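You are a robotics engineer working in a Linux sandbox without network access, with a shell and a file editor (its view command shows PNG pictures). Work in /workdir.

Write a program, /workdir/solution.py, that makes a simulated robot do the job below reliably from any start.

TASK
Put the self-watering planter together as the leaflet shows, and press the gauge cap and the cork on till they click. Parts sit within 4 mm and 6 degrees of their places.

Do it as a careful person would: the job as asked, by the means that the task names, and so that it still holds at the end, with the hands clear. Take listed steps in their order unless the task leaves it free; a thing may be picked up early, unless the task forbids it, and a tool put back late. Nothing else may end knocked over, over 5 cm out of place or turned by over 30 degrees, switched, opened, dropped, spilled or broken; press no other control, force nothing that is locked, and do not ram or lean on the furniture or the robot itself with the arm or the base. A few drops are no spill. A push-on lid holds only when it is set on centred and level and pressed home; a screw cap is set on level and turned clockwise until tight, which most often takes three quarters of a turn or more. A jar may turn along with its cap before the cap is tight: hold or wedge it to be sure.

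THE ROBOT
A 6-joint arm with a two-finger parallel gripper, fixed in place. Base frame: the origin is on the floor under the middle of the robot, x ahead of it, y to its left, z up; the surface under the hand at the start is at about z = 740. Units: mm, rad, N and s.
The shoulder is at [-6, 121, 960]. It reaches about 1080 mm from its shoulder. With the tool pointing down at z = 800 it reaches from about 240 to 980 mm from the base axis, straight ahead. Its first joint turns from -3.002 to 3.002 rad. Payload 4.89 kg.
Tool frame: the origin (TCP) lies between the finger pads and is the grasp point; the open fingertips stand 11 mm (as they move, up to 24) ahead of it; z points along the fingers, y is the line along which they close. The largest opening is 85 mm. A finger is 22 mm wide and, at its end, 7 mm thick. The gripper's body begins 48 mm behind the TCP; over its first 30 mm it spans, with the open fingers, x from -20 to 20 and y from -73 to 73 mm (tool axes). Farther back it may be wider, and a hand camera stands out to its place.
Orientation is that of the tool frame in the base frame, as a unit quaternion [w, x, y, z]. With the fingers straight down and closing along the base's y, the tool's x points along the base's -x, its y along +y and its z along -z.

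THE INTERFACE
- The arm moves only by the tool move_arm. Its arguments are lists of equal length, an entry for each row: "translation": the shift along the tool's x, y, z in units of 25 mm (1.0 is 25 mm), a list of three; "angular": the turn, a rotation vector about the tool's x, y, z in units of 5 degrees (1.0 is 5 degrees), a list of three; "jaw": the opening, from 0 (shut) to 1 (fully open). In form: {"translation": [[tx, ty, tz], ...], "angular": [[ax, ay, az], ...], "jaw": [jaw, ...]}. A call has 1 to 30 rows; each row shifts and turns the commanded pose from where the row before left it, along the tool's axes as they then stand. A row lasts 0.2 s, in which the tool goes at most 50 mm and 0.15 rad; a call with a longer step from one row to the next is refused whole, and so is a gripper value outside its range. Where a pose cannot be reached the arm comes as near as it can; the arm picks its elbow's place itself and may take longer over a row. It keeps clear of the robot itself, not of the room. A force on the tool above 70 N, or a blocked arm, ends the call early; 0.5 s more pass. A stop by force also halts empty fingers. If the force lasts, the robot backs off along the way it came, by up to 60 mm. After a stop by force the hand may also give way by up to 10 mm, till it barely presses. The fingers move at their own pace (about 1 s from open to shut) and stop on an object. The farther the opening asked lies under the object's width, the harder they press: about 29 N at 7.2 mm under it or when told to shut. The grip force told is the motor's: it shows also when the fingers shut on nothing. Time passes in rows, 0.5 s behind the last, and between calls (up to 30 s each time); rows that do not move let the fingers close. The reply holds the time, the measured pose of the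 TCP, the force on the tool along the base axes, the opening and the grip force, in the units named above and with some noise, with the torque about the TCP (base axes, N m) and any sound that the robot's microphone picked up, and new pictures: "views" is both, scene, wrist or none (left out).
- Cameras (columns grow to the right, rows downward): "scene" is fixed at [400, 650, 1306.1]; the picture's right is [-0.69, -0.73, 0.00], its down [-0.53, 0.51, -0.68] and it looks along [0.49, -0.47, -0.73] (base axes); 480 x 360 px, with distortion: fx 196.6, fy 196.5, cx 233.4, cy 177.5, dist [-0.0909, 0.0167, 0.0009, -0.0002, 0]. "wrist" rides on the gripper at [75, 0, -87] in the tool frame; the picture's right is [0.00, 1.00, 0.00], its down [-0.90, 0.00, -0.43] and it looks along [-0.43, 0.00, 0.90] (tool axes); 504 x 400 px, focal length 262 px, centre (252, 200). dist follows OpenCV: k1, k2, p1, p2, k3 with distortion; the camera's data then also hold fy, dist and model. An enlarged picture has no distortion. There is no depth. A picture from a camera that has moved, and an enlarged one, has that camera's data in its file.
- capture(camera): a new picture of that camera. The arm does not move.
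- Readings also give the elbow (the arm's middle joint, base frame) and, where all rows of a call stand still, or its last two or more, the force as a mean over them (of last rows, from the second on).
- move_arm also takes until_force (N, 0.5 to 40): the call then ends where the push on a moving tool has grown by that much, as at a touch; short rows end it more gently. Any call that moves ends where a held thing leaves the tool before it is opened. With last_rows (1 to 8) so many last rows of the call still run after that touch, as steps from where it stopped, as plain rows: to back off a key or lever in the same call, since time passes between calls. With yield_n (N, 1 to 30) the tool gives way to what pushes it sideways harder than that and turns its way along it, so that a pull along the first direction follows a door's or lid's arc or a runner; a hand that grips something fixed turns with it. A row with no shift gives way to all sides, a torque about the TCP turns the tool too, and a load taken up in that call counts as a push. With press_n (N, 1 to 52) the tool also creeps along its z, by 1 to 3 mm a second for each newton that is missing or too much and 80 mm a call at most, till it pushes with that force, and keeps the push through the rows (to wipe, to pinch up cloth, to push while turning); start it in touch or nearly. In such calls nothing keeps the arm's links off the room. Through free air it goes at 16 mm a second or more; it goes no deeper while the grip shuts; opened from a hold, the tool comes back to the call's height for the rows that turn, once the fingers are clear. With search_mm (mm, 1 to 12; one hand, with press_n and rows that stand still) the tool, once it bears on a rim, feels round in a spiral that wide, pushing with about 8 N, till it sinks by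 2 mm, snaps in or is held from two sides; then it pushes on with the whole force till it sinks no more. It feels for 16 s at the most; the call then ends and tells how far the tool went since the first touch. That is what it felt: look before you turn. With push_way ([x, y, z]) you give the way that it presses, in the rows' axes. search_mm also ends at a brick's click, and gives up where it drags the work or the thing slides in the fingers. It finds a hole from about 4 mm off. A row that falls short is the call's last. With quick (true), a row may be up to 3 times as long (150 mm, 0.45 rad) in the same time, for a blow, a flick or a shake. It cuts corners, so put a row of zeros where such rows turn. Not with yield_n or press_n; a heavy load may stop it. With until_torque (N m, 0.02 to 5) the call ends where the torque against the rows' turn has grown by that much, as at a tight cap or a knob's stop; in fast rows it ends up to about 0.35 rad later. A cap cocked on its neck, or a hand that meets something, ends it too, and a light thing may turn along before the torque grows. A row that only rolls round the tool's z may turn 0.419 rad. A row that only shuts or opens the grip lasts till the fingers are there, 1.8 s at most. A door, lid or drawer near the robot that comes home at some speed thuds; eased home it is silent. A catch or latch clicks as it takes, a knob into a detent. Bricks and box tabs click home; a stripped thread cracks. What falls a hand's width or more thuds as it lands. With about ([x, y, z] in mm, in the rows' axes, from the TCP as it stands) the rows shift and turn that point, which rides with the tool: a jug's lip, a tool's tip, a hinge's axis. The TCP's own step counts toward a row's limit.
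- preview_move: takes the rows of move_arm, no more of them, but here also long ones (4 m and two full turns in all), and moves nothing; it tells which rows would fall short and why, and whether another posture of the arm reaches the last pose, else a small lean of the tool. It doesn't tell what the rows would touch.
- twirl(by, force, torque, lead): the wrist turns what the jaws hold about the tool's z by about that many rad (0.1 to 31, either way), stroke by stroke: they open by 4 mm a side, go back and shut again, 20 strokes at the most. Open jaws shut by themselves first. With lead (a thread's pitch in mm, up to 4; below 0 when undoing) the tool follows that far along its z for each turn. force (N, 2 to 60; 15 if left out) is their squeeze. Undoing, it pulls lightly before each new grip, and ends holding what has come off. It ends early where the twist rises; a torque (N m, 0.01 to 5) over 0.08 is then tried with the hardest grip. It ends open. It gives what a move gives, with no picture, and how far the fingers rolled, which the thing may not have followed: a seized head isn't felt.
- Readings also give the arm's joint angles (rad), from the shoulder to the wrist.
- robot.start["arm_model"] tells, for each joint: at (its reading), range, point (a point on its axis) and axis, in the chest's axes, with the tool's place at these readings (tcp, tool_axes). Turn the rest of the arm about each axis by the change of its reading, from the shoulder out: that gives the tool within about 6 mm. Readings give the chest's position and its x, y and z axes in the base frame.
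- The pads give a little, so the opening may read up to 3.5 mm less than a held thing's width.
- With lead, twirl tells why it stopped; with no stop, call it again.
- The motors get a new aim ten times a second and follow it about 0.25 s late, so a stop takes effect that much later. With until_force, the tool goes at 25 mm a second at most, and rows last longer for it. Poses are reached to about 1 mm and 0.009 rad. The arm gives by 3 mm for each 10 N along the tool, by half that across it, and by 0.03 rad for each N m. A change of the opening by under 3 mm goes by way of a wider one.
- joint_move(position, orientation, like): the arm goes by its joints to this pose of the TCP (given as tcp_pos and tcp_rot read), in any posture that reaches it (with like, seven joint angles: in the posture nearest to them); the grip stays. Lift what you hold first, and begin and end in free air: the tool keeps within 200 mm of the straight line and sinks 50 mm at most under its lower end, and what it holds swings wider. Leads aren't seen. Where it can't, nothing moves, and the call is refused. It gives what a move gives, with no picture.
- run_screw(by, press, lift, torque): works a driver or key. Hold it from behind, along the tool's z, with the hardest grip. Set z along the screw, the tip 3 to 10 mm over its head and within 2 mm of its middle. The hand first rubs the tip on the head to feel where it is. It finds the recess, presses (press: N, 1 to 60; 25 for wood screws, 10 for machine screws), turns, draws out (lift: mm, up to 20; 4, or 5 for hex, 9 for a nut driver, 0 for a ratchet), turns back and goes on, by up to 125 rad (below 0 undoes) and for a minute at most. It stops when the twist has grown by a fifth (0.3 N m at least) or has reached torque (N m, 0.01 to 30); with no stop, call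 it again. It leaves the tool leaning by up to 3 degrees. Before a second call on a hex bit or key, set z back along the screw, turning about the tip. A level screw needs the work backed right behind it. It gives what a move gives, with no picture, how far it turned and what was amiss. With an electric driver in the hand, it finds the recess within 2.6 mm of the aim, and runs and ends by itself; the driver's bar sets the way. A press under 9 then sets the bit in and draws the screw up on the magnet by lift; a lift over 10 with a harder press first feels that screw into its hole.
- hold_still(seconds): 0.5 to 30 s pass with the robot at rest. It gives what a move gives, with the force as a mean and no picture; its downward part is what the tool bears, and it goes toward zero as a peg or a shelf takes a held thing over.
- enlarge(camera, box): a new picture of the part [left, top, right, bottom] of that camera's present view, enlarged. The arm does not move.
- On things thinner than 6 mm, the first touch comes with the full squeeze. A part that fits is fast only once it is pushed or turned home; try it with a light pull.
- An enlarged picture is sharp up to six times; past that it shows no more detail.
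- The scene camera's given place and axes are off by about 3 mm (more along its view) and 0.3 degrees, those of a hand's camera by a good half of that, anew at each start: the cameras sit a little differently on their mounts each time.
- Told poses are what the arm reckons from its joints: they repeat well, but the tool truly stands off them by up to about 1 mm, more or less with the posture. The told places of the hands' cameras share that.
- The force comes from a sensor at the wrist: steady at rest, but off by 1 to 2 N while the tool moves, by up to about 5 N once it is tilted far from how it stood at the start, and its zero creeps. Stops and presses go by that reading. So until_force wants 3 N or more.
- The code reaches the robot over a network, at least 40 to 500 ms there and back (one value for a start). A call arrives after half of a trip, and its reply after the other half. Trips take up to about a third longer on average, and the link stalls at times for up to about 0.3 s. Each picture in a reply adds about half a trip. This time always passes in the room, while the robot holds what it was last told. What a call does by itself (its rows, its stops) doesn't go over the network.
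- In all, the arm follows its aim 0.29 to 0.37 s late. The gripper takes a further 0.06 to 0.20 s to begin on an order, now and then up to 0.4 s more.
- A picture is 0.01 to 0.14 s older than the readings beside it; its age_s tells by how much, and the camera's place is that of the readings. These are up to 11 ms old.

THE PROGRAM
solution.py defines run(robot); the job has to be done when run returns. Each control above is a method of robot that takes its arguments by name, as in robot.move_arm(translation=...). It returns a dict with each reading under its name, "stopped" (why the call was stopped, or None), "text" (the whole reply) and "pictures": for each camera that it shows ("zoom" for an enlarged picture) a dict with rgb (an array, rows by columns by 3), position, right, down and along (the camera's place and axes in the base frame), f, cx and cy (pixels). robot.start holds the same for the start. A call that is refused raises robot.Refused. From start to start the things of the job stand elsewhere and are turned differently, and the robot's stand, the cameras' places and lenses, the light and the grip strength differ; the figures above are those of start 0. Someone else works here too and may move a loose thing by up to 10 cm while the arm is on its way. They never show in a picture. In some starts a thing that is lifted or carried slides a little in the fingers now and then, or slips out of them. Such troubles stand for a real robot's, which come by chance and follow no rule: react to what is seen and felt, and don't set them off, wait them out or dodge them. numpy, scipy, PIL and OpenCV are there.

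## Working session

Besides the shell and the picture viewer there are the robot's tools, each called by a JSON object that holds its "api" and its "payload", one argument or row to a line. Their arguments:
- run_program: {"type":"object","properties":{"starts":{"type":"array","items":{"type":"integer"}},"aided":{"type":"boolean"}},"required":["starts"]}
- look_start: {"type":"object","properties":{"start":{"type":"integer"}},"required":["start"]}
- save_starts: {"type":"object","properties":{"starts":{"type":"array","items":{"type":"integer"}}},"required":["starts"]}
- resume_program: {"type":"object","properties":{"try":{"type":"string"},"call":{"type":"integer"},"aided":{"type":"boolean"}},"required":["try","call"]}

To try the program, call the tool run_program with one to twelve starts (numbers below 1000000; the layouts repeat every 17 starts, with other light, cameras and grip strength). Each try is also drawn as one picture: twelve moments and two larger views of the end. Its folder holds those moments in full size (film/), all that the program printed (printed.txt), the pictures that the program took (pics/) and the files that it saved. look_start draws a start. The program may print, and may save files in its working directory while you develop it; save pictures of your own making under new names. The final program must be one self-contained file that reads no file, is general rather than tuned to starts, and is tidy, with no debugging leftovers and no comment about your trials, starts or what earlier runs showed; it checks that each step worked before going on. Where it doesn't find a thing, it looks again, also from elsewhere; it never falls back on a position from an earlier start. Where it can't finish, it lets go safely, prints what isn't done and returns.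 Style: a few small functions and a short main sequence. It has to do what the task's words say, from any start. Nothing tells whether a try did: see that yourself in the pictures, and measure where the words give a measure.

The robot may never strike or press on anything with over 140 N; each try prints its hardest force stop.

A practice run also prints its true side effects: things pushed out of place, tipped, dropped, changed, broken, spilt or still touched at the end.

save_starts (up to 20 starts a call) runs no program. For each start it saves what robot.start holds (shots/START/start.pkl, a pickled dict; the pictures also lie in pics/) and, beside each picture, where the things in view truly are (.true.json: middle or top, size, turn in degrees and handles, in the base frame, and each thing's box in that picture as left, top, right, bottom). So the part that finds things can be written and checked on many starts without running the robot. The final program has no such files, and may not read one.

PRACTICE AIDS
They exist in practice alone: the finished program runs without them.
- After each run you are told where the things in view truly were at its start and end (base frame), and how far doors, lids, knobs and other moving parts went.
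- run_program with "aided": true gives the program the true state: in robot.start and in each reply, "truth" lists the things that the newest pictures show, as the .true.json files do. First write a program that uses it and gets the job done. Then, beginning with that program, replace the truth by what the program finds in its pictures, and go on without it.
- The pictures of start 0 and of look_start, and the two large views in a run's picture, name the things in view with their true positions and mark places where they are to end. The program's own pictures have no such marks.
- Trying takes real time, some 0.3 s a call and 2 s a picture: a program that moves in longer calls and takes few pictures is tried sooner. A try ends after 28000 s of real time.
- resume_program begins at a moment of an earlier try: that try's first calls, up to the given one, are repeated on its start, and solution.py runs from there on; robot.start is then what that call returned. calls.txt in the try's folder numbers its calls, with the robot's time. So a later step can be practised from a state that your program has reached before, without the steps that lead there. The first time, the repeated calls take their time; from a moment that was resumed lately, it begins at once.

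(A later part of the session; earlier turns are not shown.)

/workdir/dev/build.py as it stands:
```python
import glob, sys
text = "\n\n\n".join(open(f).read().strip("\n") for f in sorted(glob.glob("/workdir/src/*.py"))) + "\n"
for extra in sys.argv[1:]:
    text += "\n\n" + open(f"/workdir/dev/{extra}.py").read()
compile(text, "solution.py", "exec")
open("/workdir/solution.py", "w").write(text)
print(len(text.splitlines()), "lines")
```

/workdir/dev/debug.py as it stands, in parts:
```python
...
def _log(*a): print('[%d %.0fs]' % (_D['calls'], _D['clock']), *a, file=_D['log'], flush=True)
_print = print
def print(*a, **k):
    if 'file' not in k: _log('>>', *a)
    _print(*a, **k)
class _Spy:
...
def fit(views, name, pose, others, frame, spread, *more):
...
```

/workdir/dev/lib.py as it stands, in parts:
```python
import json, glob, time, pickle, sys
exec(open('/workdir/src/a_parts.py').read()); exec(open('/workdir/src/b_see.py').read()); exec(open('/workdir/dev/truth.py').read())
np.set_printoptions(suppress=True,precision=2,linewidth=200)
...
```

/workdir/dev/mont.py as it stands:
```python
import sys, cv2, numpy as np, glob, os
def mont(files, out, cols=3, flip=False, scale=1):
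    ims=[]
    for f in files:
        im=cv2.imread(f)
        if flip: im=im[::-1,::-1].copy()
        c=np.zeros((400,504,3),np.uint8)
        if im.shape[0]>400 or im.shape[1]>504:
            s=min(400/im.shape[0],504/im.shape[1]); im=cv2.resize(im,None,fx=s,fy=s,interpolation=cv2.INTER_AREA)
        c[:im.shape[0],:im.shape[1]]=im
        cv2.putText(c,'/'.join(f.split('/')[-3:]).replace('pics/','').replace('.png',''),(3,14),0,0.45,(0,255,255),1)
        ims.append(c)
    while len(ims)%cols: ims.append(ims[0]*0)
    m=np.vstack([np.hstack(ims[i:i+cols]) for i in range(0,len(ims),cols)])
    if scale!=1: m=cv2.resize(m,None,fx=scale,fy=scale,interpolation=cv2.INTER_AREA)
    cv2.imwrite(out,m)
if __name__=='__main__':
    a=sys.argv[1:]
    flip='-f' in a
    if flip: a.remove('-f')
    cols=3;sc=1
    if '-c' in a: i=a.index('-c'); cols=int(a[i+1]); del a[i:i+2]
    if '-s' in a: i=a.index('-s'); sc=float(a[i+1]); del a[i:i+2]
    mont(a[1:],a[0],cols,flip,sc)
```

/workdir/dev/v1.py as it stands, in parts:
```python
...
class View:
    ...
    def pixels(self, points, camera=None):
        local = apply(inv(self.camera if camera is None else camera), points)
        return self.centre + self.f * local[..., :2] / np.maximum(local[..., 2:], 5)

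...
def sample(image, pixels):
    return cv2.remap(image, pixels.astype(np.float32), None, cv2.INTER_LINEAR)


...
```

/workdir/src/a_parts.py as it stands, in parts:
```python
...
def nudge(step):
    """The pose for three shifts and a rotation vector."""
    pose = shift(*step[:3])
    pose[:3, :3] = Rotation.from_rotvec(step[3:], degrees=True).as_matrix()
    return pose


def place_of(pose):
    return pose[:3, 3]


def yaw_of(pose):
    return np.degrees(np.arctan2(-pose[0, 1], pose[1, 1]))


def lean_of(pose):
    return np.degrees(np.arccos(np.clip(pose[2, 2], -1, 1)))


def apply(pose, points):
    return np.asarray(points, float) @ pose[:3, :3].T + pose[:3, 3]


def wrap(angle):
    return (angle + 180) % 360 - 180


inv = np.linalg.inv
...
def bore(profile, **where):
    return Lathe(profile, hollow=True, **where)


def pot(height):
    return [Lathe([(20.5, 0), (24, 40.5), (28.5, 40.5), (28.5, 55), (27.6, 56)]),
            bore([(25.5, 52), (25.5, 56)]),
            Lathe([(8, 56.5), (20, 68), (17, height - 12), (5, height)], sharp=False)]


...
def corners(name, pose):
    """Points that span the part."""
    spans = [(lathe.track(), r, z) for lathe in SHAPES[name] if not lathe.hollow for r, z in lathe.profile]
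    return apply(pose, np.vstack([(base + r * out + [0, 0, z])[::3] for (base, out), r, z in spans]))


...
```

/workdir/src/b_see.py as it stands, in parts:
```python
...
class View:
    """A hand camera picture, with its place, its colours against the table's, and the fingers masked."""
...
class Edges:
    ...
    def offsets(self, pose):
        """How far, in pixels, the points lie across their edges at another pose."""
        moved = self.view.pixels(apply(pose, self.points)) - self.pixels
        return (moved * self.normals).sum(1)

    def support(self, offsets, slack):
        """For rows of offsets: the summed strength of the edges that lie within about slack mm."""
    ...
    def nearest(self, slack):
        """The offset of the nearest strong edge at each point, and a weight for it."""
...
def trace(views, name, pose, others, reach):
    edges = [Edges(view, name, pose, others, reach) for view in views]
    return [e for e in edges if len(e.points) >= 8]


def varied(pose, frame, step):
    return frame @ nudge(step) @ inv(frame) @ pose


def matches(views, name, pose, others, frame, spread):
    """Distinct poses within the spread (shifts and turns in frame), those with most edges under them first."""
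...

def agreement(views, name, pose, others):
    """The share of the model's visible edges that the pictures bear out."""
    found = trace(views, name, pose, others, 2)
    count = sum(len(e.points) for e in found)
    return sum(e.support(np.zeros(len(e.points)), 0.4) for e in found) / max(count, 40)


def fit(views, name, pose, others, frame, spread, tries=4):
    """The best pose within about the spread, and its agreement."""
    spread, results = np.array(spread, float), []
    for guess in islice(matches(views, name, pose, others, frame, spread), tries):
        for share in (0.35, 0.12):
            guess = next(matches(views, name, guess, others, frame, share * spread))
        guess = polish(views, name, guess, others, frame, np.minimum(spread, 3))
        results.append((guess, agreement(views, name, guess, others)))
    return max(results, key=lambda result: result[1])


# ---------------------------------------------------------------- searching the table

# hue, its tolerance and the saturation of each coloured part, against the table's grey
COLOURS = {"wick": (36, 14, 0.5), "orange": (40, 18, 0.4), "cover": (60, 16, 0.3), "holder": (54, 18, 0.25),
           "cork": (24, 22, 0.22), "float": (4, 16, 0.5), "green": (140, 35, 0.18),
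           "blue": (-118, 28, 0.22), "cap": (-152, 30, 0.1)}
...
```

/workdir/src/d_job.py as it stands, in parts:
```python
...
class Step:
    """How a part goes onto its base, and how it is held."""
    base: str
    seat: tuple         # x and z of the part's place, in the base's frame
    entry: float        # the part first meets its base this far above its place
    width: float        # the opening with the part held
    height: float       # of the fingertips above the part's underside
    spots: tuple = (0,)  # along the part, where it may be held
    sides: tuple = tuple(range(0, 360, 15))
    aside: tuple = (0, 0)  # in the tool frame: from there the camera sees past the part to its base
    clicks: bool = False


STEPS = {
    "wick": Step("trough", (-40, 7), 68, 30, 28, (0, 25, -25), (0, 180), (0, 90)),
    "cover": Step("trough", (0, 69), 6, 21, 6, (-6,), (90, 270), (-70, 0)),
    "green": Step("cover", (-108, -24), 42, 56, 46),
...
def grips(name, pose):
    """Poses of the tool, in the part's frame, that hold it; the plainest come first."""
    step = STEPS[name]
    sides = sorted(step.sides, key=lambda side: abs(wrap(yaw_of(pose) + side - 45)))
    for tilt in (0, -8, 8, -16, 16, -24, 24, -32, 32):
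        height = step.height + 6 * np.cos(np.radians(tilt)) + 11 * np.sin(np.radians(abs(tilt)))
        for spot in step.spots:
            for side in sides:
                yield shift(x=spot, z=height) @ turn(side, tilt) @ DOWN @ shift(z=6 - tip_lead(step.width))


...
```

View /tmp/m.png

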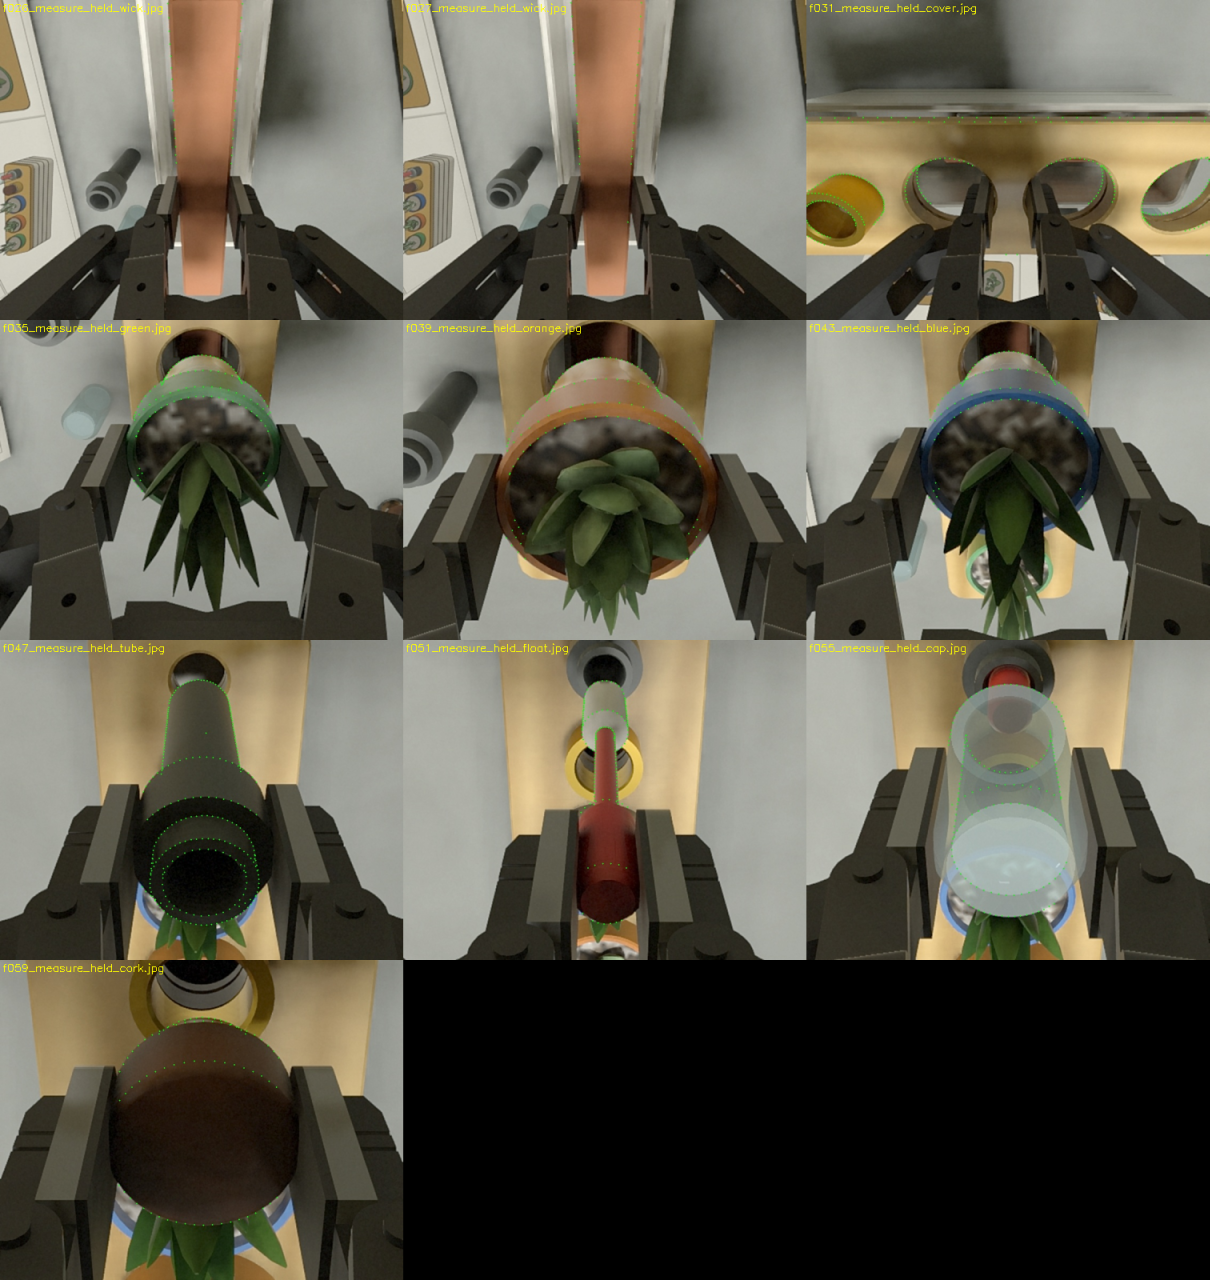

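```bash
cd /workdir; python3 - <<'EOF'
s=open('src/b_see.py').read()
a=s.index('def varied'); b=s.index('def agreement')
s=s[:a]+'''def matches(views, name, others, at, shares, scope):
    """Distinct trials within scope of the shares, those with the most edges under them first."""
    pose, points = at(shares), corners(name, np.eye(4))
    nearby = [at(shares + 0.05 * scope * axis) for axis in np.eye(6)]
    sway = np.array([np.linalg.norm(apply(p, points) - apply(pose, points), axis=1).max() / 0.05 for p in nearby])
    reach = np.linalg.norm(sway)
    trials = np.random.default_rng(0).uniform(-1, 1, (3000, 6)) * (sway > 1e-6)
    trials[0] = 0
    total = -0.01 * np.linalg.norm(trials, axis=1)
    for edges in trace(views, name, pose, others, 1.3 * reach):
        rates = np.array([edges.offsets(p) / 0.05 for p in nearby])
        total += edges.support(trials @ rates, 0.02 * np.sum(sway > 0.1 * reach) * reach)
    while True:
        best = trials[total.argmax()]
        yield shares + scope * best
        total[np.linalg.norm((trials - best) * sway, axis=1) < 0.3 * reach] = -1


def polish(views, name, others, at, shares):
    """Least squares on the nearest edges; what they leave open stays as expected."""
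    for slack in (0.7, 0.4, 0.3):
        found = [(e, *e.nearest(slack)) for e in trace(views, name, at(shares), others, 2)]

        def misfit(values):
            pose = at(values)
            gaps = [w * (e.offsets(pose) - offset) / max(0.12 * e.scale, 0.4) for e, offset, w in found]
            return np.concatenate(gaps + [5 * values])

        shares = least_squares(misfit, shares, loss="soft_l1", ftol=1e-4, diff_step=1e-4).x
    return shares


'''+s[b:]
a=s.index('def fit'); b=s.index('# ---------------------------------------------------------------- searching')
s=s[:a]+'''def fit(views, name, pose, others, frame, spread, tries=4):
    """The best pose within about the spread (three shifts and three turns in frame), and its agreement."""
    def at(shares):
        return frame @ nudge(shares * spread) @ inv(frame) @ pose

    results = []
    for shares in islice(matches(views, name, others, at, np.zeros(6), 1), tries):
        for scope in (0.35, 0.12):
            shares = next(matches(views, name, others, at, shares, scope))
        shares = polish(views, name, others, at, shares)
        share = agreement(views, name, at(shares), others)
        results.append((share - 0.02 * np.linalg.norm(shares), at(shares), share))
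    return max(results, key=lambda result: result[0])[1:]


'''+s[b:]
s=s.replace(", ftol=1e-4, diff_step=1e-4",", ftol=1e-4")
open('src/b_see.py','w').write(s)

s=open('src/d_job.py').read()
s=s.replace('''    spots: tuple = (0,)  # along the part, where it may be held
    sides: tuple = tuple(range(0, 360, 15))
''','''    holds: tuple = tuple((0, side) for side in range(0, 360, 15))  # where along it, and from which side
''')
s=s.replace("(0, 25, -25), (0, 180), (0, 90))","((-10, 0), (10, 180), (-30, 0), (30, 180)), (0, 90))").replace("(-6,), (90, 270), (-70, 0))","((-6, 90), (-6, 270)), (-70, 0))")
s=s.replace('''    sides = sorted(step.sides, key=lambda side: abs(wrap(yaw_of(pose) + side - 45)))
''','''    holds = sorted(step.holds, key=lambda hold: (abs(hold[0]), abs(wrap(yaw_of(pose) + hold[1] - 45))))
''')
s=s.replace('''        for spot in step.spots:
            for side in sides:
                yield shift''','''        for spot, side in holds:
            yield shift''')
open('src/d_job.py','w').write(s)
s=open('src/a_parts.py').read()
s=s.replace('''[(20.5, 0), (24, 40.5), (28.5, 40.5), (28.5, 55), (27.6, 56)]''','''[(20.5, 0), (24, 42), (28.5, 42), (28.5, 57), (27.6, 58)]''').replace("bore([(25.5, 52), (25.5, 56)])","bore([(25.5, 54), (25.5, 58)])").replace("(8, 56.5)","(8, 58.5)")
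open('src/a_parts.py','w').write(s)
s=open('dev/debug.py').read()
s=s.replace("""    if 'file' not in k: _log('>>', *a)
    _print(*a, **k)""","""    if 'file' not in k: _log('>>', *a)
    if 'file' in k or not any(w in a for w in ('gap', 'pressed', 'seated')): _print(*a, **k)""")
open('dev/debug.py','w').write(s)
EOF
python3 dev/build.py debug
cat > dev/refit.py <<'EOF'
"""python3 dev/refit.py glob... : redo logged fits offline"""
exec(open('/workdir/dev/lib.py').read())
def load(f):
    d=pickle.load(open(f,'rb')); d['V']=[View(*a) for a in d['views']]
    for v,a in zip(d['V'],d['views']): v.rgb=a[0]['rgb']
    return d
def err(d,out):
    t=d['truth']; n=d['name']; c=corners(n,out)
    return np.r_[apply(out,(0,0,np.ptp(corners(n,np.eye(4))[:,2])/2))[:2]-t['centre'][:2], c[:,2].min()-t['foot_top_z'][0], lean_of(out)-t['tilt']]
if __name__=='__main__':
  for f in sys.argv[1:]:
    d=load(f); t=time.time(); out,a=fit(d['V'],d['name'],d['pose'],d['others'],d['frame'],d['spread'],8 if 'held' in f else 4)
    D=inv(d['frame'])@out@inv(d['pose'])@d['frame']
    print(f.split('runs/')[-1][:-4],'a=%.2f'%a,'d',place_of(D).round(1),Rotation.from_matrix(D[:3,:3]).as_rotvec(degrees=True).round(1),'err',err(d,out).round(1) if d['truth'] else '','%.1fs'%(time.time()-t))
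EOF
OMP_NUM_THREADS=1 python3 dev/refit.py runs/011_start4/f*held*.pkl runs/011_start4/f*place*.pkl
```

```text
952 lines
011_start4/f026_measure_held_wick a=0.82 d [-0.  -0.5  4.4] [ 0.  -0.8  0. ] err [ 0.3  1.1 -4.   0.8] 0.2s
011_start4/f027_measure_held_wick a=0.84 d [-0.  -0.5  5.7] [ 0.  -0.6 -0.1] err [ 0.4 -2.8 -3.6  0.7] 0.2s
011_start4/f031_measure_held_cover a=0.74 d [-0.3  0.2 -0.3] [-0.4 -0.1 -0.3] err [0.7 0.2 1.4 0.3] 0.7s
011_start4/f035_measure_held_green a=0.77 d [-0.1  0.5  0.1] [ 0.1 -0.1 -0. ] err [-0.   0.9  0.1  0.1] 0.3s
011_start4/f039_measure_held_orange a=0.78 d [0.1 0.3 0.3] [ 0.1 -0.1 -0. ] err [-0.2  0.8  0.2  0.2] 0.3s
011_start4/f043_measure_held_blue a=0.82 d [ 0.2  0.5 -0.1] [ 0.1 -0.2 -0. ] err [-0.2  1.4  0.5  0.2] 0.3s
011_start4/f047_measure_held_tube a=0.75 d [-0.8  0.5 -0.1] [ 0.5 -0.1 -0. ] err [-0.7  1.5  0.2  0.4] 0.5s
011_start4/f051_measure_held_float a=0.74 d [ 1.   0.1 -2. ] [-0.1 -0.6 -0. ] err [-0.3  0.   1.2  0.6] 0.3s
011_start4/f055_measure_held_cap a=0.73 d [ 0.3  0.5 -0.6] [ 0.   0.1 -0. ] err [-0.   1.   0.3  0.3] 0.3s
011_start4/f059_measure_held_cork a=0.72 d [-0.4  0.5  0.2] [ 0.  -1.2  0. ] err [-0.6  1.9  0.   1.4] 0.2s
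011_start4/f028_place_wick a=0.88 d [ 0.7 -0.5  1.2] [0.2 2.7 0.5] err [-0.2  1.9 -2.3  2.7] 0.1s
011_start4/f032_place_cover a=0.79 d [ 0.4 -0.   0.3] [ 0.1 -0.1 -0.1] err [ 0.3 -0.2  0.1  0.2] 0.5s
011_start4/f036_place_green a=0.83 d [0.1 0.6 0.1] [ 0.3 -0.3 -0. ] err [-0.7  1.2 -0.1  0.4] 0.2s
011_start4/f040_place_orange a=0.84 d [0.5 0.2 0.1] [ 0.1 -0.3  0. ] err [0.2 1.  0.  0.3] 0.2s
011_start4/f044_place_blue a=0.82 d [-0.2  0.6 -0.1] [ 0.3 -0.3  0. ] err [ 0.4  0.7 -0.3  0.4] 0.2s
011_start4/f048_place_tube a=0.77 d [-0.1 -0.1 -0.2] [ 0.1 -0.1  0. ] err [-0.4  0.5 -0.2  0.2] 0.2s
011_start4/f052_place_float a=0.73 d [-0.   0.2  2.7] [0.1 1.3 0. ] err [-0.2  0.5  2.6  1.3] 0.1s
011_start4/f056_place_cap a=0.81 d [0.2 0.  0.4] [ 0.1 -0.3  0. ] err [-0.4  1.   0.3  0.3] 0.2s
011_start4/f060_place_cork a=0.84 d [-0.7  0.5 -1.7] [-0.2  0.2 -0. ] err [-0.   1.7 -0.7  0.3] 0.2s
```

{"api": "run_program", "payload": {
  "starts": [0,1,2,3,5,6],
  "aided": true
}}

```text
start 0: the program crashed; ended at 88 s after 33 calls; force stops 0; side effects: none; picture: runs/012_start0/film.png
truly, at the start (base frame, mm): clay wick middle [615.0, 543.0, 758.0], turned -33.0 degrees; bamboo cover middle [635.0, 296.0, 758.0], turned -92.0 degrees; green potted succulent middle [504.0, -18.0, 795.0], turned 106.0 degrees; orange potted succulent middle [460.0, 153.0, 782.0], turned -141.0 degrees; blue potted succulent middle [728.0, -102.0, 789.0], turned 107.0 degrees; gauge tube middle [576.0, 21.0, 788.0], turned 140.0 degrees; red float middle [909.0, 49.0, 803.0], turned -128.0 degrees; gauge cap middle [860.0, 397.0, 765.0], turned -57.0 degrees; filler cork middle [827.0, 567.0, 755.0], turned -174.0 degrees
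truly, at the end (base frame, mm): clay wick middle [770.0, 340.0, 765.0], turned 90.0 degrees; bamboo cover middle [635.0, 296.0, 758.0], turned -92.0 degrees; green potted succulent middle [504.0, -18.0, 795.0], turned 106.0 degrees; orange potted succulent middle [460.0, 153.0, 782.0], turned -141.0 degrees; blue potted succulent middle [728.0, -102.0, 789.0], turned 107.0 degrees; gauge tube middle [576.0, 21.0, 788.0], turned 140.0 degrees; red float middle [909.0, 49.0, 803.0], turned -128.0 degrees; gauge cap middle [860.0, 397.0, 765.0], turned -57.0 degrees; filler cork middle [827.0, 567.0, 755.0], turned -174.0 degrees; ceramic trough middle [770.0, 300.0, 777.0], turned -90.0 degrees; planter leaflet middle [1034.0, 422.0, 873.0], turned -86.0 degrees; gauge holder middle [929.0, 74.0, 758.0], turned -128.0 degrees
Traceback (most recent call last):
  File "solution.py", line 950, in run
    try: _run(_Spy(robot))
         ~~~~^^^^^^^^^^^^^
  File "solution.py", line 891, in run
    place(hand, scene, name, pick(hand, scene, name))
    ~~~~~^^^^^^^^^^^^^^^^^^^^^^^^^^^^^^^^^^^^^^^^^^^^
  File "solution.py", line 883, in place
    print(name, "seated", place_of(inv(scene[name]) @ pose).round(1), lean_of(pose).round(1), round(share, 2))
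    ~~~~~^^^^^^^^^^^^^^^^^^^^^^^^^^^^^^^^^^^^^^^^^^^^^^^^^^^^^^^^^^^^^^^^^^^^^^^^^^^^^^^^^^^^^^^^^^^^^^^^^^^^^
  File "solution.py", line 904, in print
    if 'file' in k or not any(w in a for w in ('gap', 'pressed', 'seated')): _print(*a, **k)
                          ~~~^^^^^^^^^^^^^^^^^^^^^^^^^^^^^^^^^^^^^^^^^^^^^^
  File "solution.py", line 904, in <genexpr>
    if 'file' in k or not any(w in a for w in ('gap', 'pressed', 'seated')): _print(*a, **k)
                              ^^^^^^
ValueError: The truth value of an array with more than one element is ambiguous. Use a.any() or a.all()

start 1: the program ran to its end; ended at 117 s after 42 calls; force stops 0; side effects: planter wick is still touched; picture: runs/012_start1/film.png
truly, at the start (base frame, mm): clay wick middle [752.0, 491.0, 758.0], turned -1.0 degrees; bamboo cover middle [455.0, 297.0, 758.0], turned -108.0 degrees; green potted succulent middle [546.0, -103.0, 795.0], turned -87.0 degrees; orange potted succulent middle [779.0, -172.0, 782.0], turned -114.0 degrees; blue potted succulent middle [610.0, 207.0, 789.0], turned 42.0 degrees; gauge tube middle [764.0, -9.0, 788.0], turned -166.0 degrees; red float middle [691.0, -73.0, 803.0], turned -93.0 degrees; gauge cap middle [616.0, 371.0, 765.0], turned 123.0 degrees; filler cork middle [710.0, 606.0, 755.0], turned -68.0 degrees; ceramic trough middle [720.0, 200.0, 777.0], turned -90.0 degrees; gauge holder middle [694.0, -41.0, 758.0], turned -93.0 degrees
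truly, at the end (base frame, mm): clay wick middle [720.0, 240.0, 836.0], turned 90.0 degrees; bamboo cover middle [455.0, 297.0, 758.0], turned -108.0 degrees; green potted succulent middle [546.0, -103.0, 795.0], turned -87.0 degrees; orange potted succulent middle [779.0, -172.0, 782.0], turned -114.0 degrees; blue potted succulent middle [610.0, 207.0, 789.0], turned 42.0 degrees; gauge tube middle [764.0, -9.0, 788.0], turned -166.0 degrees; red float middle [691.0, -73.0, 803.0], turned -93.0 degrees; gauge cap middle [616.0, 371.0, 765.0], turned 123.0 degrees; filler cork middle [710.0, 606.0, 755.0], turned -68.0 degrees; ceramic trough middle [720.0, 200.0, 777.0], turned -90.0 degrees; planter leaflet middle [971.0, 382.0, 873.0], turned -90.0 degrees; gauge holder middle [694.0, -41.0, 758.0], turned -93.0 degrees
TROUBLE the wick won't go in

start 2: the program crashed; ended at 94 s after 33 calls; force stops 0; side effects: none; picture: runs/012_start2/film.png
truly, at the start (base frame, mm): clay wick middle [803.0, 567.0, 758.0], turned -24.0 degrees; bamboo cover middle [406.0, 208.0, 758.0], turned 8.0 degrees; green potted succulent middle [565.0, 11.0, 795.0], turned 129.0 degrees; orange potted succulent middle [643.0, -129.0, 782.0], turned -16.0 degrees; blue potted succulent middle [442.0, 24.0, 789.0], turned -96.0 degrees; gauge tube middle [539.0, -189.0, 788.0], turned 42.0 degrees; red float middle [771.0, -144.0, 803.0], turned -88.0 degrees; gauge cap middle [566.0, 331.0, 765.0], turned -83.0 degrees; filler cork middle [679.0, 351.0, 755.0], turned 163.0 degrees; ceramic trough middle [670.0, 150.0, 777.0], turned -90.0 degrees; gauge holder middle [771.0, -112.0, 758.0], turned -88.0 degrees
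truly, at the end (base frame, mm): clay wick middle [671.0, 191.0, 765.0], turned 90.0 degrees; bamboo cover middle [406.0, 208.0, 758.0], turned 8.0 degrees; green potted succulent middle [565.0, 11.0, 795.0], turned 129.0 degrees; orange potted succulent middle [643.0, -129.0, 782.0], turned -16.0 degrees; blue potted succulent middle [442.0, 24.0, 789.0], turned -96.0 degrees; gauge tube middle [539.0, -189.0, 788.0], turned 42.0 degrees; red float middle [771.0, -144.0, 803.0], turned -88.0 degrees; gauge cap middle [566.0, 331.0, 765.0], turned -83.0 degrees; filler cork middle [679.0, 351.0, 755.0], turned 163.0 degrees; ceramic trough middle [670.0, 150.0, 777.0], turned -90.0 degrees; planter leaflet middle [899.0, 234.0, 873.0], turned -88.0 degrees; gauge holder middle [771.0, -112.0, 758.0], turned -88.0 degrees
Traceback (most recent call last):
  File "solution.py", line 950, in run
    try: _run(_Spy(robot))
         ~~~~^^^^^^^^^^^^^
  File "solution.py", line 891, in run
    place(hand, scene, name, pick(hand, scene, name))
    ~~~~~^^^^^^^^^^^^^^^^^^^^^^^^^^^^^^^^^^^^^^^^^^^^
  File "solution.py", line 883, in place
    print(name, "seated", place_of(inv(scene[name]) @ pose).round(1), lean_of(pose).round(1), round(share, 2))
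    ~~~~~^^^^^^^^^^^^^^^^^^^^^^^^^^^^^^^^^^^^^^^^^^^^^^^^^^^^^^^^^^^^^^^^^^^^^^^^^^^^^^^^^^^^^^^^^^^^^^^^^^^^^
  File "solution.py", line 904, in print
    if 'file' in k or not any(w in a for w in ('gap', 'pressed', 'seated')): _print(*a, **k)
                          ~~~^^^^^^^^^^^^^^^^^^^^^^^^^^^^^^^^^^^^^^^^^^^^^^
  File "solution.py", line 904, in <genexpr>
    if 'file' in k or not any(w in a for w in ('gap', 'pressed', 'seated')): _print(*a, **k)
                              ^^^^^^
ValueError: The truth value of an array with more than one element is ambiguous. Use a.any() or a.all()

start 3: the program ran to its end; ended at 122 s after 46 calls; force stops 0; side effects: planter wick is still touched; picture: runs/012_start3/film.png
truly, at the start (base frame, mm): clay wick middle [579.0, 605.0, 758.0], turned -129.0 degrees; bamboo cover middle [443.0, 367.0, 758.0], turned -26.0 degrees; green potted succulent middle [715.0, -51.0, 795.0], turned -95.0 degrees; orange potted succulent middle [526.0, 105.0, 782.0], turned 76.0 degrees; blue potted succulent middle [623.0, 8.0, 789.0], turned 66.0 degrees; gauge tube middle [581.0, -73.0, 788.0], turned -161.0 degrees; red float middle [792.0, -63.0, 803.0], turned -104.0 degrees; gauge cap middle [792.0, 679.0, 765.0], turned 44.0 degrees; filler cork middle [732.0, 564.0, 755.0], turned 141.0 degrees; gauge holder middle [800.0, -32.0, 758.0], turned -104.0 degrees
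truly, at the end (base frame, mm): clay wick middle [720.0, 292.0, 840.0], turned -90.0 degrees; bamboo cover middle [443.0, 367.0, 758.0], turned -26.0 degrees; green potted succulent middle [715.0, -51.0, 795.0], turned -95.0 degrees; orange potted succulent middle [526.0, 105.0, 782.0], turned 76.0 degrees; blue potted succulent middle [623.0, 8.0, 789.0], turned 66.0 degrees; gauge tube middle [581.0, -73.0, 788.0], turned -161.0 degrees; red float middle [792.0, -63.0, 803.0], turned -104.0 degrees; gauge cap middle [792.0, 679.0, 765.0], turned 44.0 degrees; filler cork middle [732.0, 564.0, 755.0], turned 141.0 degrees; ceramic trough middle [720.0, 250.0, 777.0], turned -90.0 degrees; planter leaflet middle [951.0, 339.0, 873.0], turned -104.0 degrees; gauge holder middle [800.0, -32.0, 758.0], turned -104.0 degrees
TROUBLE the wick won't go in

start 5: the program crashed; ended at 96 s after 32 calls; force stops 0; side effects: none; picture: runs/012_start5/film.png
truly, at the start (base frame, mm): clay wick middle [482.0, 529.0, 758.0], turned -9.0 degrees; bamboo cover middle [548.0, 189.0, 758.0], turned -41.0 degrees; green potted succulent middle [780.0, 82.0, 795.0], turned 56.0 degrees; orange potted succulent middle [587.0, -16.0, 782.0], turned 34.0 degrees; blue potted succulent middle [695.0, -91.0, 789.0], turned -86.0 degrees; gauge tube middle [883.0, 357.0, 788.0], turned 168.0 degrees; red float middle [909.0, 25.0, 803.0], turned -62.0 degrees; gauge cap middle [632.0, 444.0, 765.0], turned 111.0 degrees; filler cork middle [814.0, 517.0, 755.0], turned 86.0 degrees; ceramic trough middle [770.0, 300.0, 777.0], turned -90.0 degrees
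truly, at the end (base frame, mm): clay wick middle [770.0, 340.0, 765.0], turned 90.0 degrees; bamboo cover middle [548.0, 189.0, 758.0], turned -41.0 degrees; green potted succulent middle [780.0, 82.0, 795.0], turned 56.0 degrees; orange potted succulent middle [587.0, -16.0, 782.0], turned 34.0 degrees; blue potted succulent middle [695.0, -91.0, 789.0], turned -86.0 degrees; gauge tube middle [883.0, 357.0, 788.0], turned 168.0 degrees; red float middle [909.0, 25.0, 803.0], turned -62.0 degrees; gauge cap middle [632.0, 444.0, 765.0], turned 111.0 degrees; filler cork middle [814.0, 517.0, 755.0], turned 86.0 degrees; ceramic trough middle [770.0, 300.0, 777.0], turned -90.0 degrees; planter leaflet middle [1032.0, 420.0, 873.0], turned -89.0 degrees; gauge holder middle [894.0, 54.0, 758.0], turned -62.0 degrees
Traceback (most recent call last):
  File "solution.py", line 950, in run
    try: _run(_Spy(robot))
         ~~~~^^^^^^^^^^^^^
  File "solution.py", line 891, in run
    place(hand, scene, name, pick(hand, scene, name))
    ~~~~~^^^^^^^^^^^^^^^^^^^^^^^^^^^^^^^^^^^^^^^^^^^^
  File "solution.py", line 883, in place
    print(name, "seated", place_of(inv(scene[name]) @ pose).round(1), lean_of(pose).round(1), round(share, 2))
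    ~~~~~^^^^^^^^^^^^^^^^^^^^^^^^^^^^^^^^^^^^^^^^^^^^^^^^^^^^^^^^^^^^^^^^^^^^^^^^^^^^^^^^^^^^^^^^^^^^^^^^^^^^^
  File "solution.py", line 904, in print
    if 'file' in k or not any(w in a for w in ('gap', 'pressed', 'seated')): _print(*a, **k)
                          ~~~^^^^^^^^^^^^^^^^^^^^^^^^^^^^^^^^^^^^^^^^^^^^^^
  File "solution.py", line 904, in <genexpr>
    if 'file' in k or not any(w in a for w in ('gap', 'pressed', 'seated')): _print(*a, **k)
                              ^^^^^^
ValueError: The truth value of an array with more than one element is ambiguous. Use a.any() or a.all()

start 6: the program crashed; ended at 91 s after 37 calls; force stops 0; side effects: none; picture: runs/012_start6/film.png
truly, at the start (base frame, mm): clay wick middle [390.0, 564.0, 758.0], turned 138.0 degrees; bamboo cover middle [461.0, 213.0, 758.0], turned -79.0 degrees; green potted succulent middle [876.0, -92.0, 795.0], turned 141.0 degrees; orange potted succulent middle [683.0, -127.0, 782.0], turned 93.0 degrees; blue potted succulent middle [508.0, -60.0, 789.0], turned -99.0 degrees; gauge tube middle [713.0, -262.0, 788.0], turned -126.0 degrees; red float middle [773.0, -101.0, 803.0], turned -85.0 degrees; gauge cap middle [679.0, 463.0, 765.0], turned -53.0 degrees; filler cork middle [642.0, 399.0, 755.0], turned 4.0 degrees; gauge holder middle [770.0, -69.0, 758.0], turned -85.0 degrees
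truly, at the end (base frame, mm): clay wick middle [669.0, 191.0, 765.0], turned -90.0 degrees; bamboo cover middle [461.0, 213.0, 758.0], turned -79.0 degrees; green potted succulent middle [876.0, -92.0, 795.0], turned 141.0 degrees; orange potted succulent middle [683.0, -127.0, 782.0], turned 93.0 degrees; blue potted succulent middle [508.0, -60.0, 789.0], turned -99.0 degrees; gauge tube middle [713.0, -262.0, 788.0], turned -126.0 degrees; red float middle [773.0, -101.0, 803.0], turned -85.0 degrees; gauge cap middle [679.0, 463.0, 765.0], turned -53.0 degrees; filler cork middle [642.0, 399.0, 755.0], turned 4.0 degrees; ceramic trough middle [670.0, 150.0, 777.0], turned -90.0 degrees; planter leaflet middle [879.0, 317.0, 873.0], turned -80.0 degrees; gauge holder middle [770.0, -69.0, 758.0], turned -85.0 degrees
Traceback (most recent call last):
  File "solution.py", line 950, in run
    try: _run(_Spy(robot))
         ~~~~^^^^^^^^^^^^^
  File "solution.py", line 891, in run
    place(hand, scene, name, pick(hand, scene, name))
    ~~~~~^^^^^^^^^^^^^^^^^^^^^^^^^^^^^^^^^^^^^^^^^^^^
  File "solution.py", line 883, in place
    print(name, "seated", place_of(inv(scene[name]) @ pose).round(1), lean_of(pose).round(1), round(share, 2))
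    ~~~~~^^^^^^^^^^^^^^^^^^^^^^^^^^^^^^^^^^^^^^^^^^^^^^^^^^^^^^^^^^^^^^^^^^^^^^^^^^^^^^^^^^^^^^^^^^^^^^^^^^^^^
  File "solution.py", line 904, in print
    if 'file' in k or not any(w in a for w in ('gap', 'pressed', 'seated')): _print(*a, **k)
                          ~~~^^^^^^^^^^^^^^^^^^^^^^^^^^^^^^^^^^^^^^^^^^^^^^
  File "solution.py", line 904, in <genexpr>
    if 'file' in k or not any(w in a for w in ('gap', 'pressed', 'seated')): _print(*a, **k)
                              ^^^^^^
ValueError: The truth value of an array with more than one element is ambiguous. Use a.any() or a.all()
```

```bash
cd /workdir; sed -i "s/not any(w in a for w in ('gap', 'pressed', 'seated'))/not any(isinstance(w, str) and w in ('gap', 'pressed', 'seated') for w in a)/" dev/debug.py
for s in 0 1 2 3 5 6; do grep -E "held|place|mount|>>" runs/012_start$s/log.txt | cut -c1-150; done; grep -A22 "held wick" runs/012_start1/log.txt | head -22 | cut -c1-150; python3 dev/mont.py -c 3 -s 0.8 /tmp/m.png $(for s in 0 1 2 3 5 6; do ls runs/012_start$s/f*held*.jpg | head -1; done)
```

```text
[16 49s] mount [-1.03  0.04 -1.65] [0. 0. 0.] trough [770.04 299.73 740.  ] -89.93992881087847
[27 71s] fit022 measure_held wick a=0.88 at [770.2 339.5 844.2] yaw 90.6 d [ 0.1 -0.1  0.7] [ 0.  -0.1 -0.2] err [0.23 0.56] dz 3.9
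[30 84s] >> wick gap [ 0.  -0.6  1.3]
[33 88s] fit023 place wick a=0.90 at [772.  339.6 748. ] yaw 90.1 d [-0.4 -1.8  1. ] [0.2 0.3 0.1] err [ 2.06 -0.32] dz 1.5
[33 88s] >> wick seated [-0.4 -1.8  1. ] 0.3 0.9
[16 50s] mount [ 1.69  1.62 -2.24] [0. 0. 0.] trough [720.21 200.38 740.  ] -89.88293672556557
[26 70s] fit025 measure_held wick a=0.92 at [720.  242.2 849.1] yaw 90.1 d [-0.8 -0.  -5. ] [ 0.   0.3 -0.1] err [0.   1.17] dz 6.0
[29 82s] >> wick gap [ 0.2 -0.1  5. ]
[32 86s] fit026 measure_held wick a=0.92 at [720.2 240.9 846. ] yaw 90.1 d [-0.1 -0.  -0.9] [-0.  -0.3 -0. ] err [0.22 0.8 ] dz 6.6
[35 98s] >> wick gap [0.3 0.  5.9]
[38 102s] fit027 measure_held wick a=0.93 at [720.2 241.2 845.2] yaw 90.2 d [ 0.1  0.  -0.4] [ 0.  -0.6 -0. ] err [0.12 1.03] dz 6.1
[41 114s] >> wick gap [ 0.1 -0.5  6.7]
[42 117s] >> TROUBLE the wick won't go in
[16 52s] mount [ 1.15  1.41 -1.97] [0. 0. 0.] trough [669.84 150.6  740.  ] -89.98396848223298
[27 76s] fit030 measure_held wick a=0.82 at [669.1 191.7 845.2] yaw -90.3 d [-0.6  1.   0. ] [ 0.  -0.1  0.1] err [-0.97  0.61] dz 1.0
[30 89s] >> wick gap [ 0.5  1.  -0.1]
[33 94s] fit031 place wick a=0.78 at [670.5 189.4 749.3] yaw -90.0 d [1.5 0.7 2.3] [-0.1  0.8 -0. ] err [-0.52 -1.85] dz 1.9
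[33 94s] >> wick seated [1.5 0.7 2.3] 0.8 0.78
[19 55s] mount [-2.25  0.14 -2.51] [0. 0. 0.] trough [719.97 250.53 740.  ] -90.05086056840858
[30 75s] fit024 measure_held wick a=0.90 at [719.3 292.7 847.5] yaw 90.1 d [-0.3 -0.1 -2.7] [ 0.  -1.5 -0.1] err [-0.73  1.15] dz 1.5
[33 88s] >> wick gap [ 0.7 -1.   4.9]
[36 91s] fit025 measure_held wick a=0.93 at [720.1 290.1 844.9] yaw 90.0 d [ 0.3 -0.2  0.3] [-0.  -0.2  0.1] err [0.1  1.06] dz 5.7
[39 104s] >> wick gap [ 0.5 -1.2  4.4]
[42 108s] fit026 measure_held wick a=0.92 at [719.4 290.7 845.2] yaw 89.9 d [-0.1 -0.  -0.2] [ 0.  -0.1  0.1] err [0.32 0.62] dz 5.7
[45 120s] >> wick gap [0.3 1.7 4.1]
[46 122s] >> TROUBLE the wick won't go in
[16 54s] mount [-0.13 -0.1  -6.16] [0. 0. 0.] trough [769.54 299.55 740.  ] -89.95876817898076
[26 77s] fit029 measure_held wick a=0.83 at [768.6 341.7 841.6] yaw 89.7 d [-1.9  0.   3.8] [-0.   1.5  0.3] err [-1.42  2.11] dz 3.4
[29 90s] >> wick gap [0.3 1.5 1.2]
[32 95s] fit030 place wick a=0.85 at [769.1 338.8 747.1] yaw 90.2 d [-0.9  0.4  0.1] [ 0.1 -0.6  0.2] err [-0.89 -1.34] dz 0.1
[32 95s] >> wick seated [-0.9  0.4  0.1] 0.6 0.85
[18 51s] mount [ 1.62  0.46 -2.83] [0. 0. 0.] trough [670.58 149.65 740.  ] -89.90596055635146
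[30 74s] fit025 measure_held wick a=0.89 at [670.9 190.6 840.5] yaw -89.9 d [ 0.5 -0.3  4.3] [ 0.  -1.7 -0.1] err [0.9  0.03] dz -6.4
[33 86s] >> wick gap [-0.3  0.2 -3.6]
[37 91s] fit026 place wick a=0.90 at [671.6 188.8 748.4] yaw -89.7 d [1.1 1.5 1.4] [-0.1  0.9  0.2] err [ 2.66 -2.45] dz 0.9
[37 91s] >> wick seated [1.1 1.5 1.4] 0.9 0.9
[26 70s] fit025 measure_held wick a=0.92 at [720.  242.2 849.1] yaw 90.1 d [-0.8 -0.  -5. ] [ 0.   0.3 -0.1] err [0.   1.17] dz 6.0
[27 72s]    truth wick [720.0, 241.0, 863.0] -> [720.0, 240.0, 833.0] 90.0 0 [814.0, 852.0]
[27 72s]       mv 5  [720.3, 228.7, 865.1] F [-0.2, -0.7, -2.7] w 30.1   
[28 79s]    truth wick [720.0, 240.0, 833.0] -> [720.0, 240.0, 782.0] 90.0 0 [762.0, 801.0]
[28 79s]       mv 30 {'until_force': 6} [720.2, 229.2, 814.0] F [-0.3, 0.0, -3.3] w 30.1   
[29 82s]    truth wick [720.0, 240.0, 782.0] -> [720.0, 240.0, 766.0] 90.0 0 [747.0, 784.0]
[29 82s]       mv 16 {'until_force': 6} [720.2, 229.3, 797.9] F [-0.3, -0.1, -2.2] w 30.1  stopped in row 13: the force on the tool changed by as much
[29 82s] >> wick gap [ 0.2 -0.1  5. ]
[30 85s]    truth wick [720.0, 240.0, 766.0] -> [720.0, 240.0, 838.0] 90.0 0 [820.0, 857.0]
[30 85s]       mv 9  [720.1, 229.5, 870.5] F [0.0, -0.2, -3.6] w 30.1   
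[31 86s]    truth wick [720.0, 240.0, 838.0] -> [720.0, 240.0, 859.0] 90.0 0 [840.0, 877.0]
[31 86s]       mv 2  [720.1, 229.4, 890.9] F [-0.7, 0.0, -3.4] w 30.1   
[32 86s] fit026 measure_held wick a=0.92 at [720.2 240.9 846. ] yaw 90.1 d [-0.1 -0.  -0.9] [-0.  -0.3 -0. ] err [0.22 0.8 ] dz 6.6
[33 88s]    truth wick [720.0, 240.0, 859.0] -> [720.0, 240.0, 832.0] 90.0 0 [813.0, 850.0]
[33 88s]       mv 4  [719.6, 229.8, 864.0] F [-0.4, -0.1, -3.5] w 30.1   
[34 95s]    truth wick [720.0, 240.0, 832.0] -> [720.0, 240.0, 780.0] 90.0 1 [761.0, 800.0]
[34 95s]       mv 30 {'until_force': 6} [719.9, 229.5, 812.9] F [-0.3, -0.1, -3.4] w 30.1   
[35 98s]    truth wick [720.0, 240.0, 780.0] -> [720.0, 240.0, 766.0] 90.0 0 [747.0, 784.0]
[35 98s]       mv 16 {'until_force': 6} [720.3, 229.4, 797.8] F [-0.9, 0.3, -1.8] w 30.1  stopped in row 12: the force on the tool changed by as much 
[35 98s] >> wick gap [0.3 0.  5.9]
[36 101s]    truth wick [720.0, 240.0, 766.0] -> [720.0, 240.0, 838.0] 90.0 0 [818.0, 857.0]
[36 101s]       mv 9  [720.0, 230.2, 870.0] F [-0.5, -0.1, -3.6] w 30.1   
```

View /tmp/m.png

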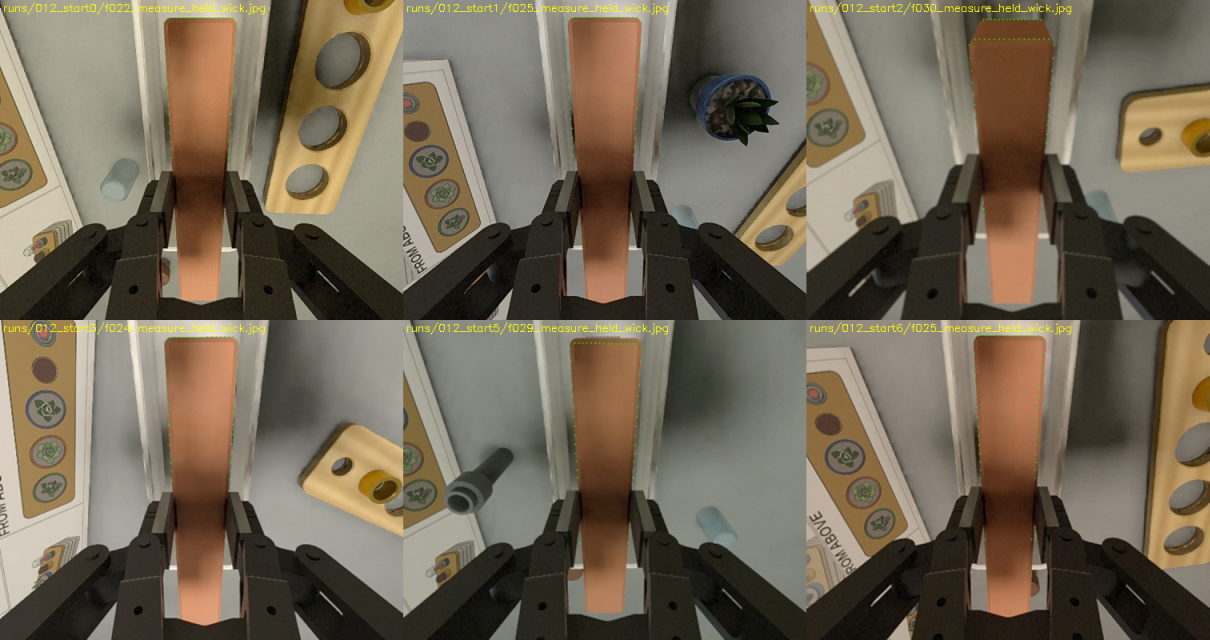

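```bash
cd /workdir; cat > /tmp/w.py <<'EOF'
exec(open('/workdir/dev/refit.py').read().split("if __name__")[0])
from scipy.signal import find_peaks
def prof(v,pose,a,b,lo,hi,axis,z):
    t=np.arange(lo,hi,0.1); s=np.linspace(a,b,60)
    P=np.zeros((60,len(t),3)); P[...,axis]=t[None]; P[...,1-axis]=s[:,None]; P[...,2]=z
    im=sample(v.tones,v.pixels(apply(pose,P))).mean(0)
    from scipy.ndimage import gaussian_filter1d as g
    sl=np.linalg.norm(g(im,2.5,axis=0,order=1),axis=1)*10
    k,_=find_peaks(sl,height=2.5,distance=6)
    return ' '.join('%.1f(%d)'%(t[i],sl[i]) for i in k)
for f in sorted(glob.glob('/workdir/runs/01[12]*/f*track_wick.pkl')):
    d=load(f); v=d['V'][0]; p=d['out']; e=apply(inv(p),place_of(v.camera))
    print(f[14:26],e.round(0),'Y',prof(v,p,e[0]*.5-20,e[0]*.5+20,-20,20,1,36),'| X',prof(v,p,-8,8,-102,-86,0,36),' ',prof(v,p,-8,8,86,102,0,36), d['truth']['size'])
for f in sorted(glob.glob('/workdir/runs/01[12]*/f*held_wick.pkl'))[:9]:
    d=load(f); v=d['V'][0]; p=d['pose']; e=apply(inv(p),place_of(v.camera))
    print(f[14:26],e.round(0),'Y',prof(v,p,e[0]*.7-15,e[0]*.7+15,-20,20,1,36))
for t in json.load(open('/workdir/shots/4/pics/000_scene.true.json'))['things']: print(t['name'],t['size'],t['foot_top_z'])
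EOF
python3 /tmp/w.py
```

```text
011_start4/f [-75.   1. 214.] Y -18.3(3) -15.1(35) -2.0(2) -0.3(2) 5.4(2) 7.8(2) 13.1(10) 15.1(46) 17.9(6) | X -101.5(2) -100.1(4) -98.6(8) -96.7(8) -94.9(31) -93.2(22)   94.5(27) [190.0, 30.0, 37.0]
012_start0/f [-85.   0. 215.] Y -18.4(5) -15.1(21) -13.2(10) 13.1(9) 15.0(29) 17.5(2) | X -100.9(5) -96.3(6) -95.0(43) -93.2(9)   94.5(29) 100.0(3) [190.0, 30.0, 37.0]
012_start1/f [-86.   0. 214.] Y -15.0(30) -13.2(27) 13.1(10) 15.0(59) 17.9(4) 19.1(5) | X -99.8(3) -98.3(3) -97.4(3) -95.0(33) -93.1(35)   94.6(34) 99.5(38) 101.1(31) [190.0, 30.0, 37.0]
012_start2/f [120.   2. 204.] Y -18.9(2) -15.1(42) -13.1(12) 13.2(23) 15.2(22) | X -94.4(17)   92.8(32) 95.2(22) 97.4(5) 99.2(13) 101.0(6) [190.0, 30.0, 37.0]
012_start3/f [-84.  -3. 214.] Y -19.5(2) -15.1(27) -13.1(7) 13.2(16) 15.1(53) 18.3(9) | X -101.8(50) -100.8(3) -99.9(4) -98.7(4) -97.6(5) -95.0(31) -93.1(13)   94.7(23) [190.0, 30.0, 37.0]
012_start5/f [-85.  -2. 217.] Y -18.9(2) -17.6(2) -15.1(26) -13.1(11) 13.1(13) 15.0(36) 18.2(3) | X -99.6(82) -97.4(2) -95.0(41) -93.0(14)   94.5(21) [190.0, 30.0, 37.0]
012_start6/f [ 82.  -1. 216.] Y -18.2(7) -15.0(33) -13.1(6) 13.1(17) 15.0(16) | X -94.0(20)   93.0(9) 94.9(38) 96.9(2) 100.3(88) [190.0, 30.0, 37.0]
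011_start4/f [-72.  -1. 139.] Y -17.0(16) -14.8(39) -1.4(5) 2.9(3) 4.1(3) 13.6(41) 15.2(39) 16.9(24) 19.5(5)
011_start4/f [-67.  -1. 138.] Y -18.7(9) -17.0(3) -14.6(40) -12.7(3) -2.8(3) -0.7(4) 1.3(4) 3.5(3) 13.3(39) 15.0(37) 16.3(30) 19.0(6)
012_start0/f [-86.  -1. 139.] Y -19.7(4) -17.6(31) -15.1(37) -13.3(14) -4.3(4) -2.7(6) -1.4(5) 0.0(3) 1.5(2) 3.7(2) 12.7(34) 14.5(44) 16.5(15) 19.4(11)
012_start1/f [-85.   2. 140.] Y -19.7(6) -18.7(9) -17.2(13) -15.8(29) -14.5(45) -12.7(3) -5.3(3) -1.5(2) 0.4(3) 2.6(3) 13.8(32) 15.5(37) 17.3(7) 18.5(22)
012_start1/f [-86.   2. 134.] Y -19.2(13) -17.8(10) -16.2(15) -15.0(28) -13.6(46) -11.9(3) -4.4(2) -3.2(2) -1.3(2) 0.5(4) 1.8(3) 2.5(3) 4.3(2) 13.3(34) 15.0(39) 16.7(9) 18.2(21) 19.5(13)
012_start1/f [-86.   2. 134.] Y -19.3(14) -17.7(10) -16.2(15) -14.8(28) -13.5(45) -11.8(5) -0.8(4) 2.6(4) 3.9(3) 13.2(34) 14.9(39) 16.7(11) 18.4(21)
012_start2/f [119.  -2. 130.] Y -19.1(7) -17.4(35) -15.9(48) -14.4(8) 12.0(6) 13.8(22) 14.8(37) 16.6(15) 18.3(6) 19.5(11)
012_start3/f [-85.  -2. 140.] Y -18.8(29) -15.3(35) -13.4(9) -5.1(3) -3.6(4) -1.6(4) 0.1(3) 3.8(2) 13.1(31) 14.7(45) 15.4(36) 17.3(3)
012_start3/f [-83.  -2. 139.] Y -18.2(31) -15.0(33) -13.2(8) -4.4(4) -3.1(3) -2.1(4) -0.3(3) 1.7(3) 12.9(30) 14.6(49) 15.7(24) 17.4(3)
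clay wick [190.0, 30.0, 37.0] [740.0, 777.0]
bamboo cover [310.0, 90.0, 36.0] [740.0, 776.0]
green potted succulent [57.0, 57.0, 110.0] [740.0, 850.0]
orange potted succulent [57.0, 57.0, 83.0] [740.0, 823.0]
blue potted succulent [57.0, 57.0, 99.0] [740.0, 839.0]
gauge tube [31.0, 29.0, 96.0] [740.0, 836.0]
red float [14.0, 14.0, 114.0] [746.0, 860.0]
gauge cap [31.0, 31.0, 51.0] [740.0, 791.0]
filler cork [32.0, 32.0, 29.0] [740.0, 769.0]
ceramic trough [310.0, 90.0, 75.0] [740.0, 815.0]
```

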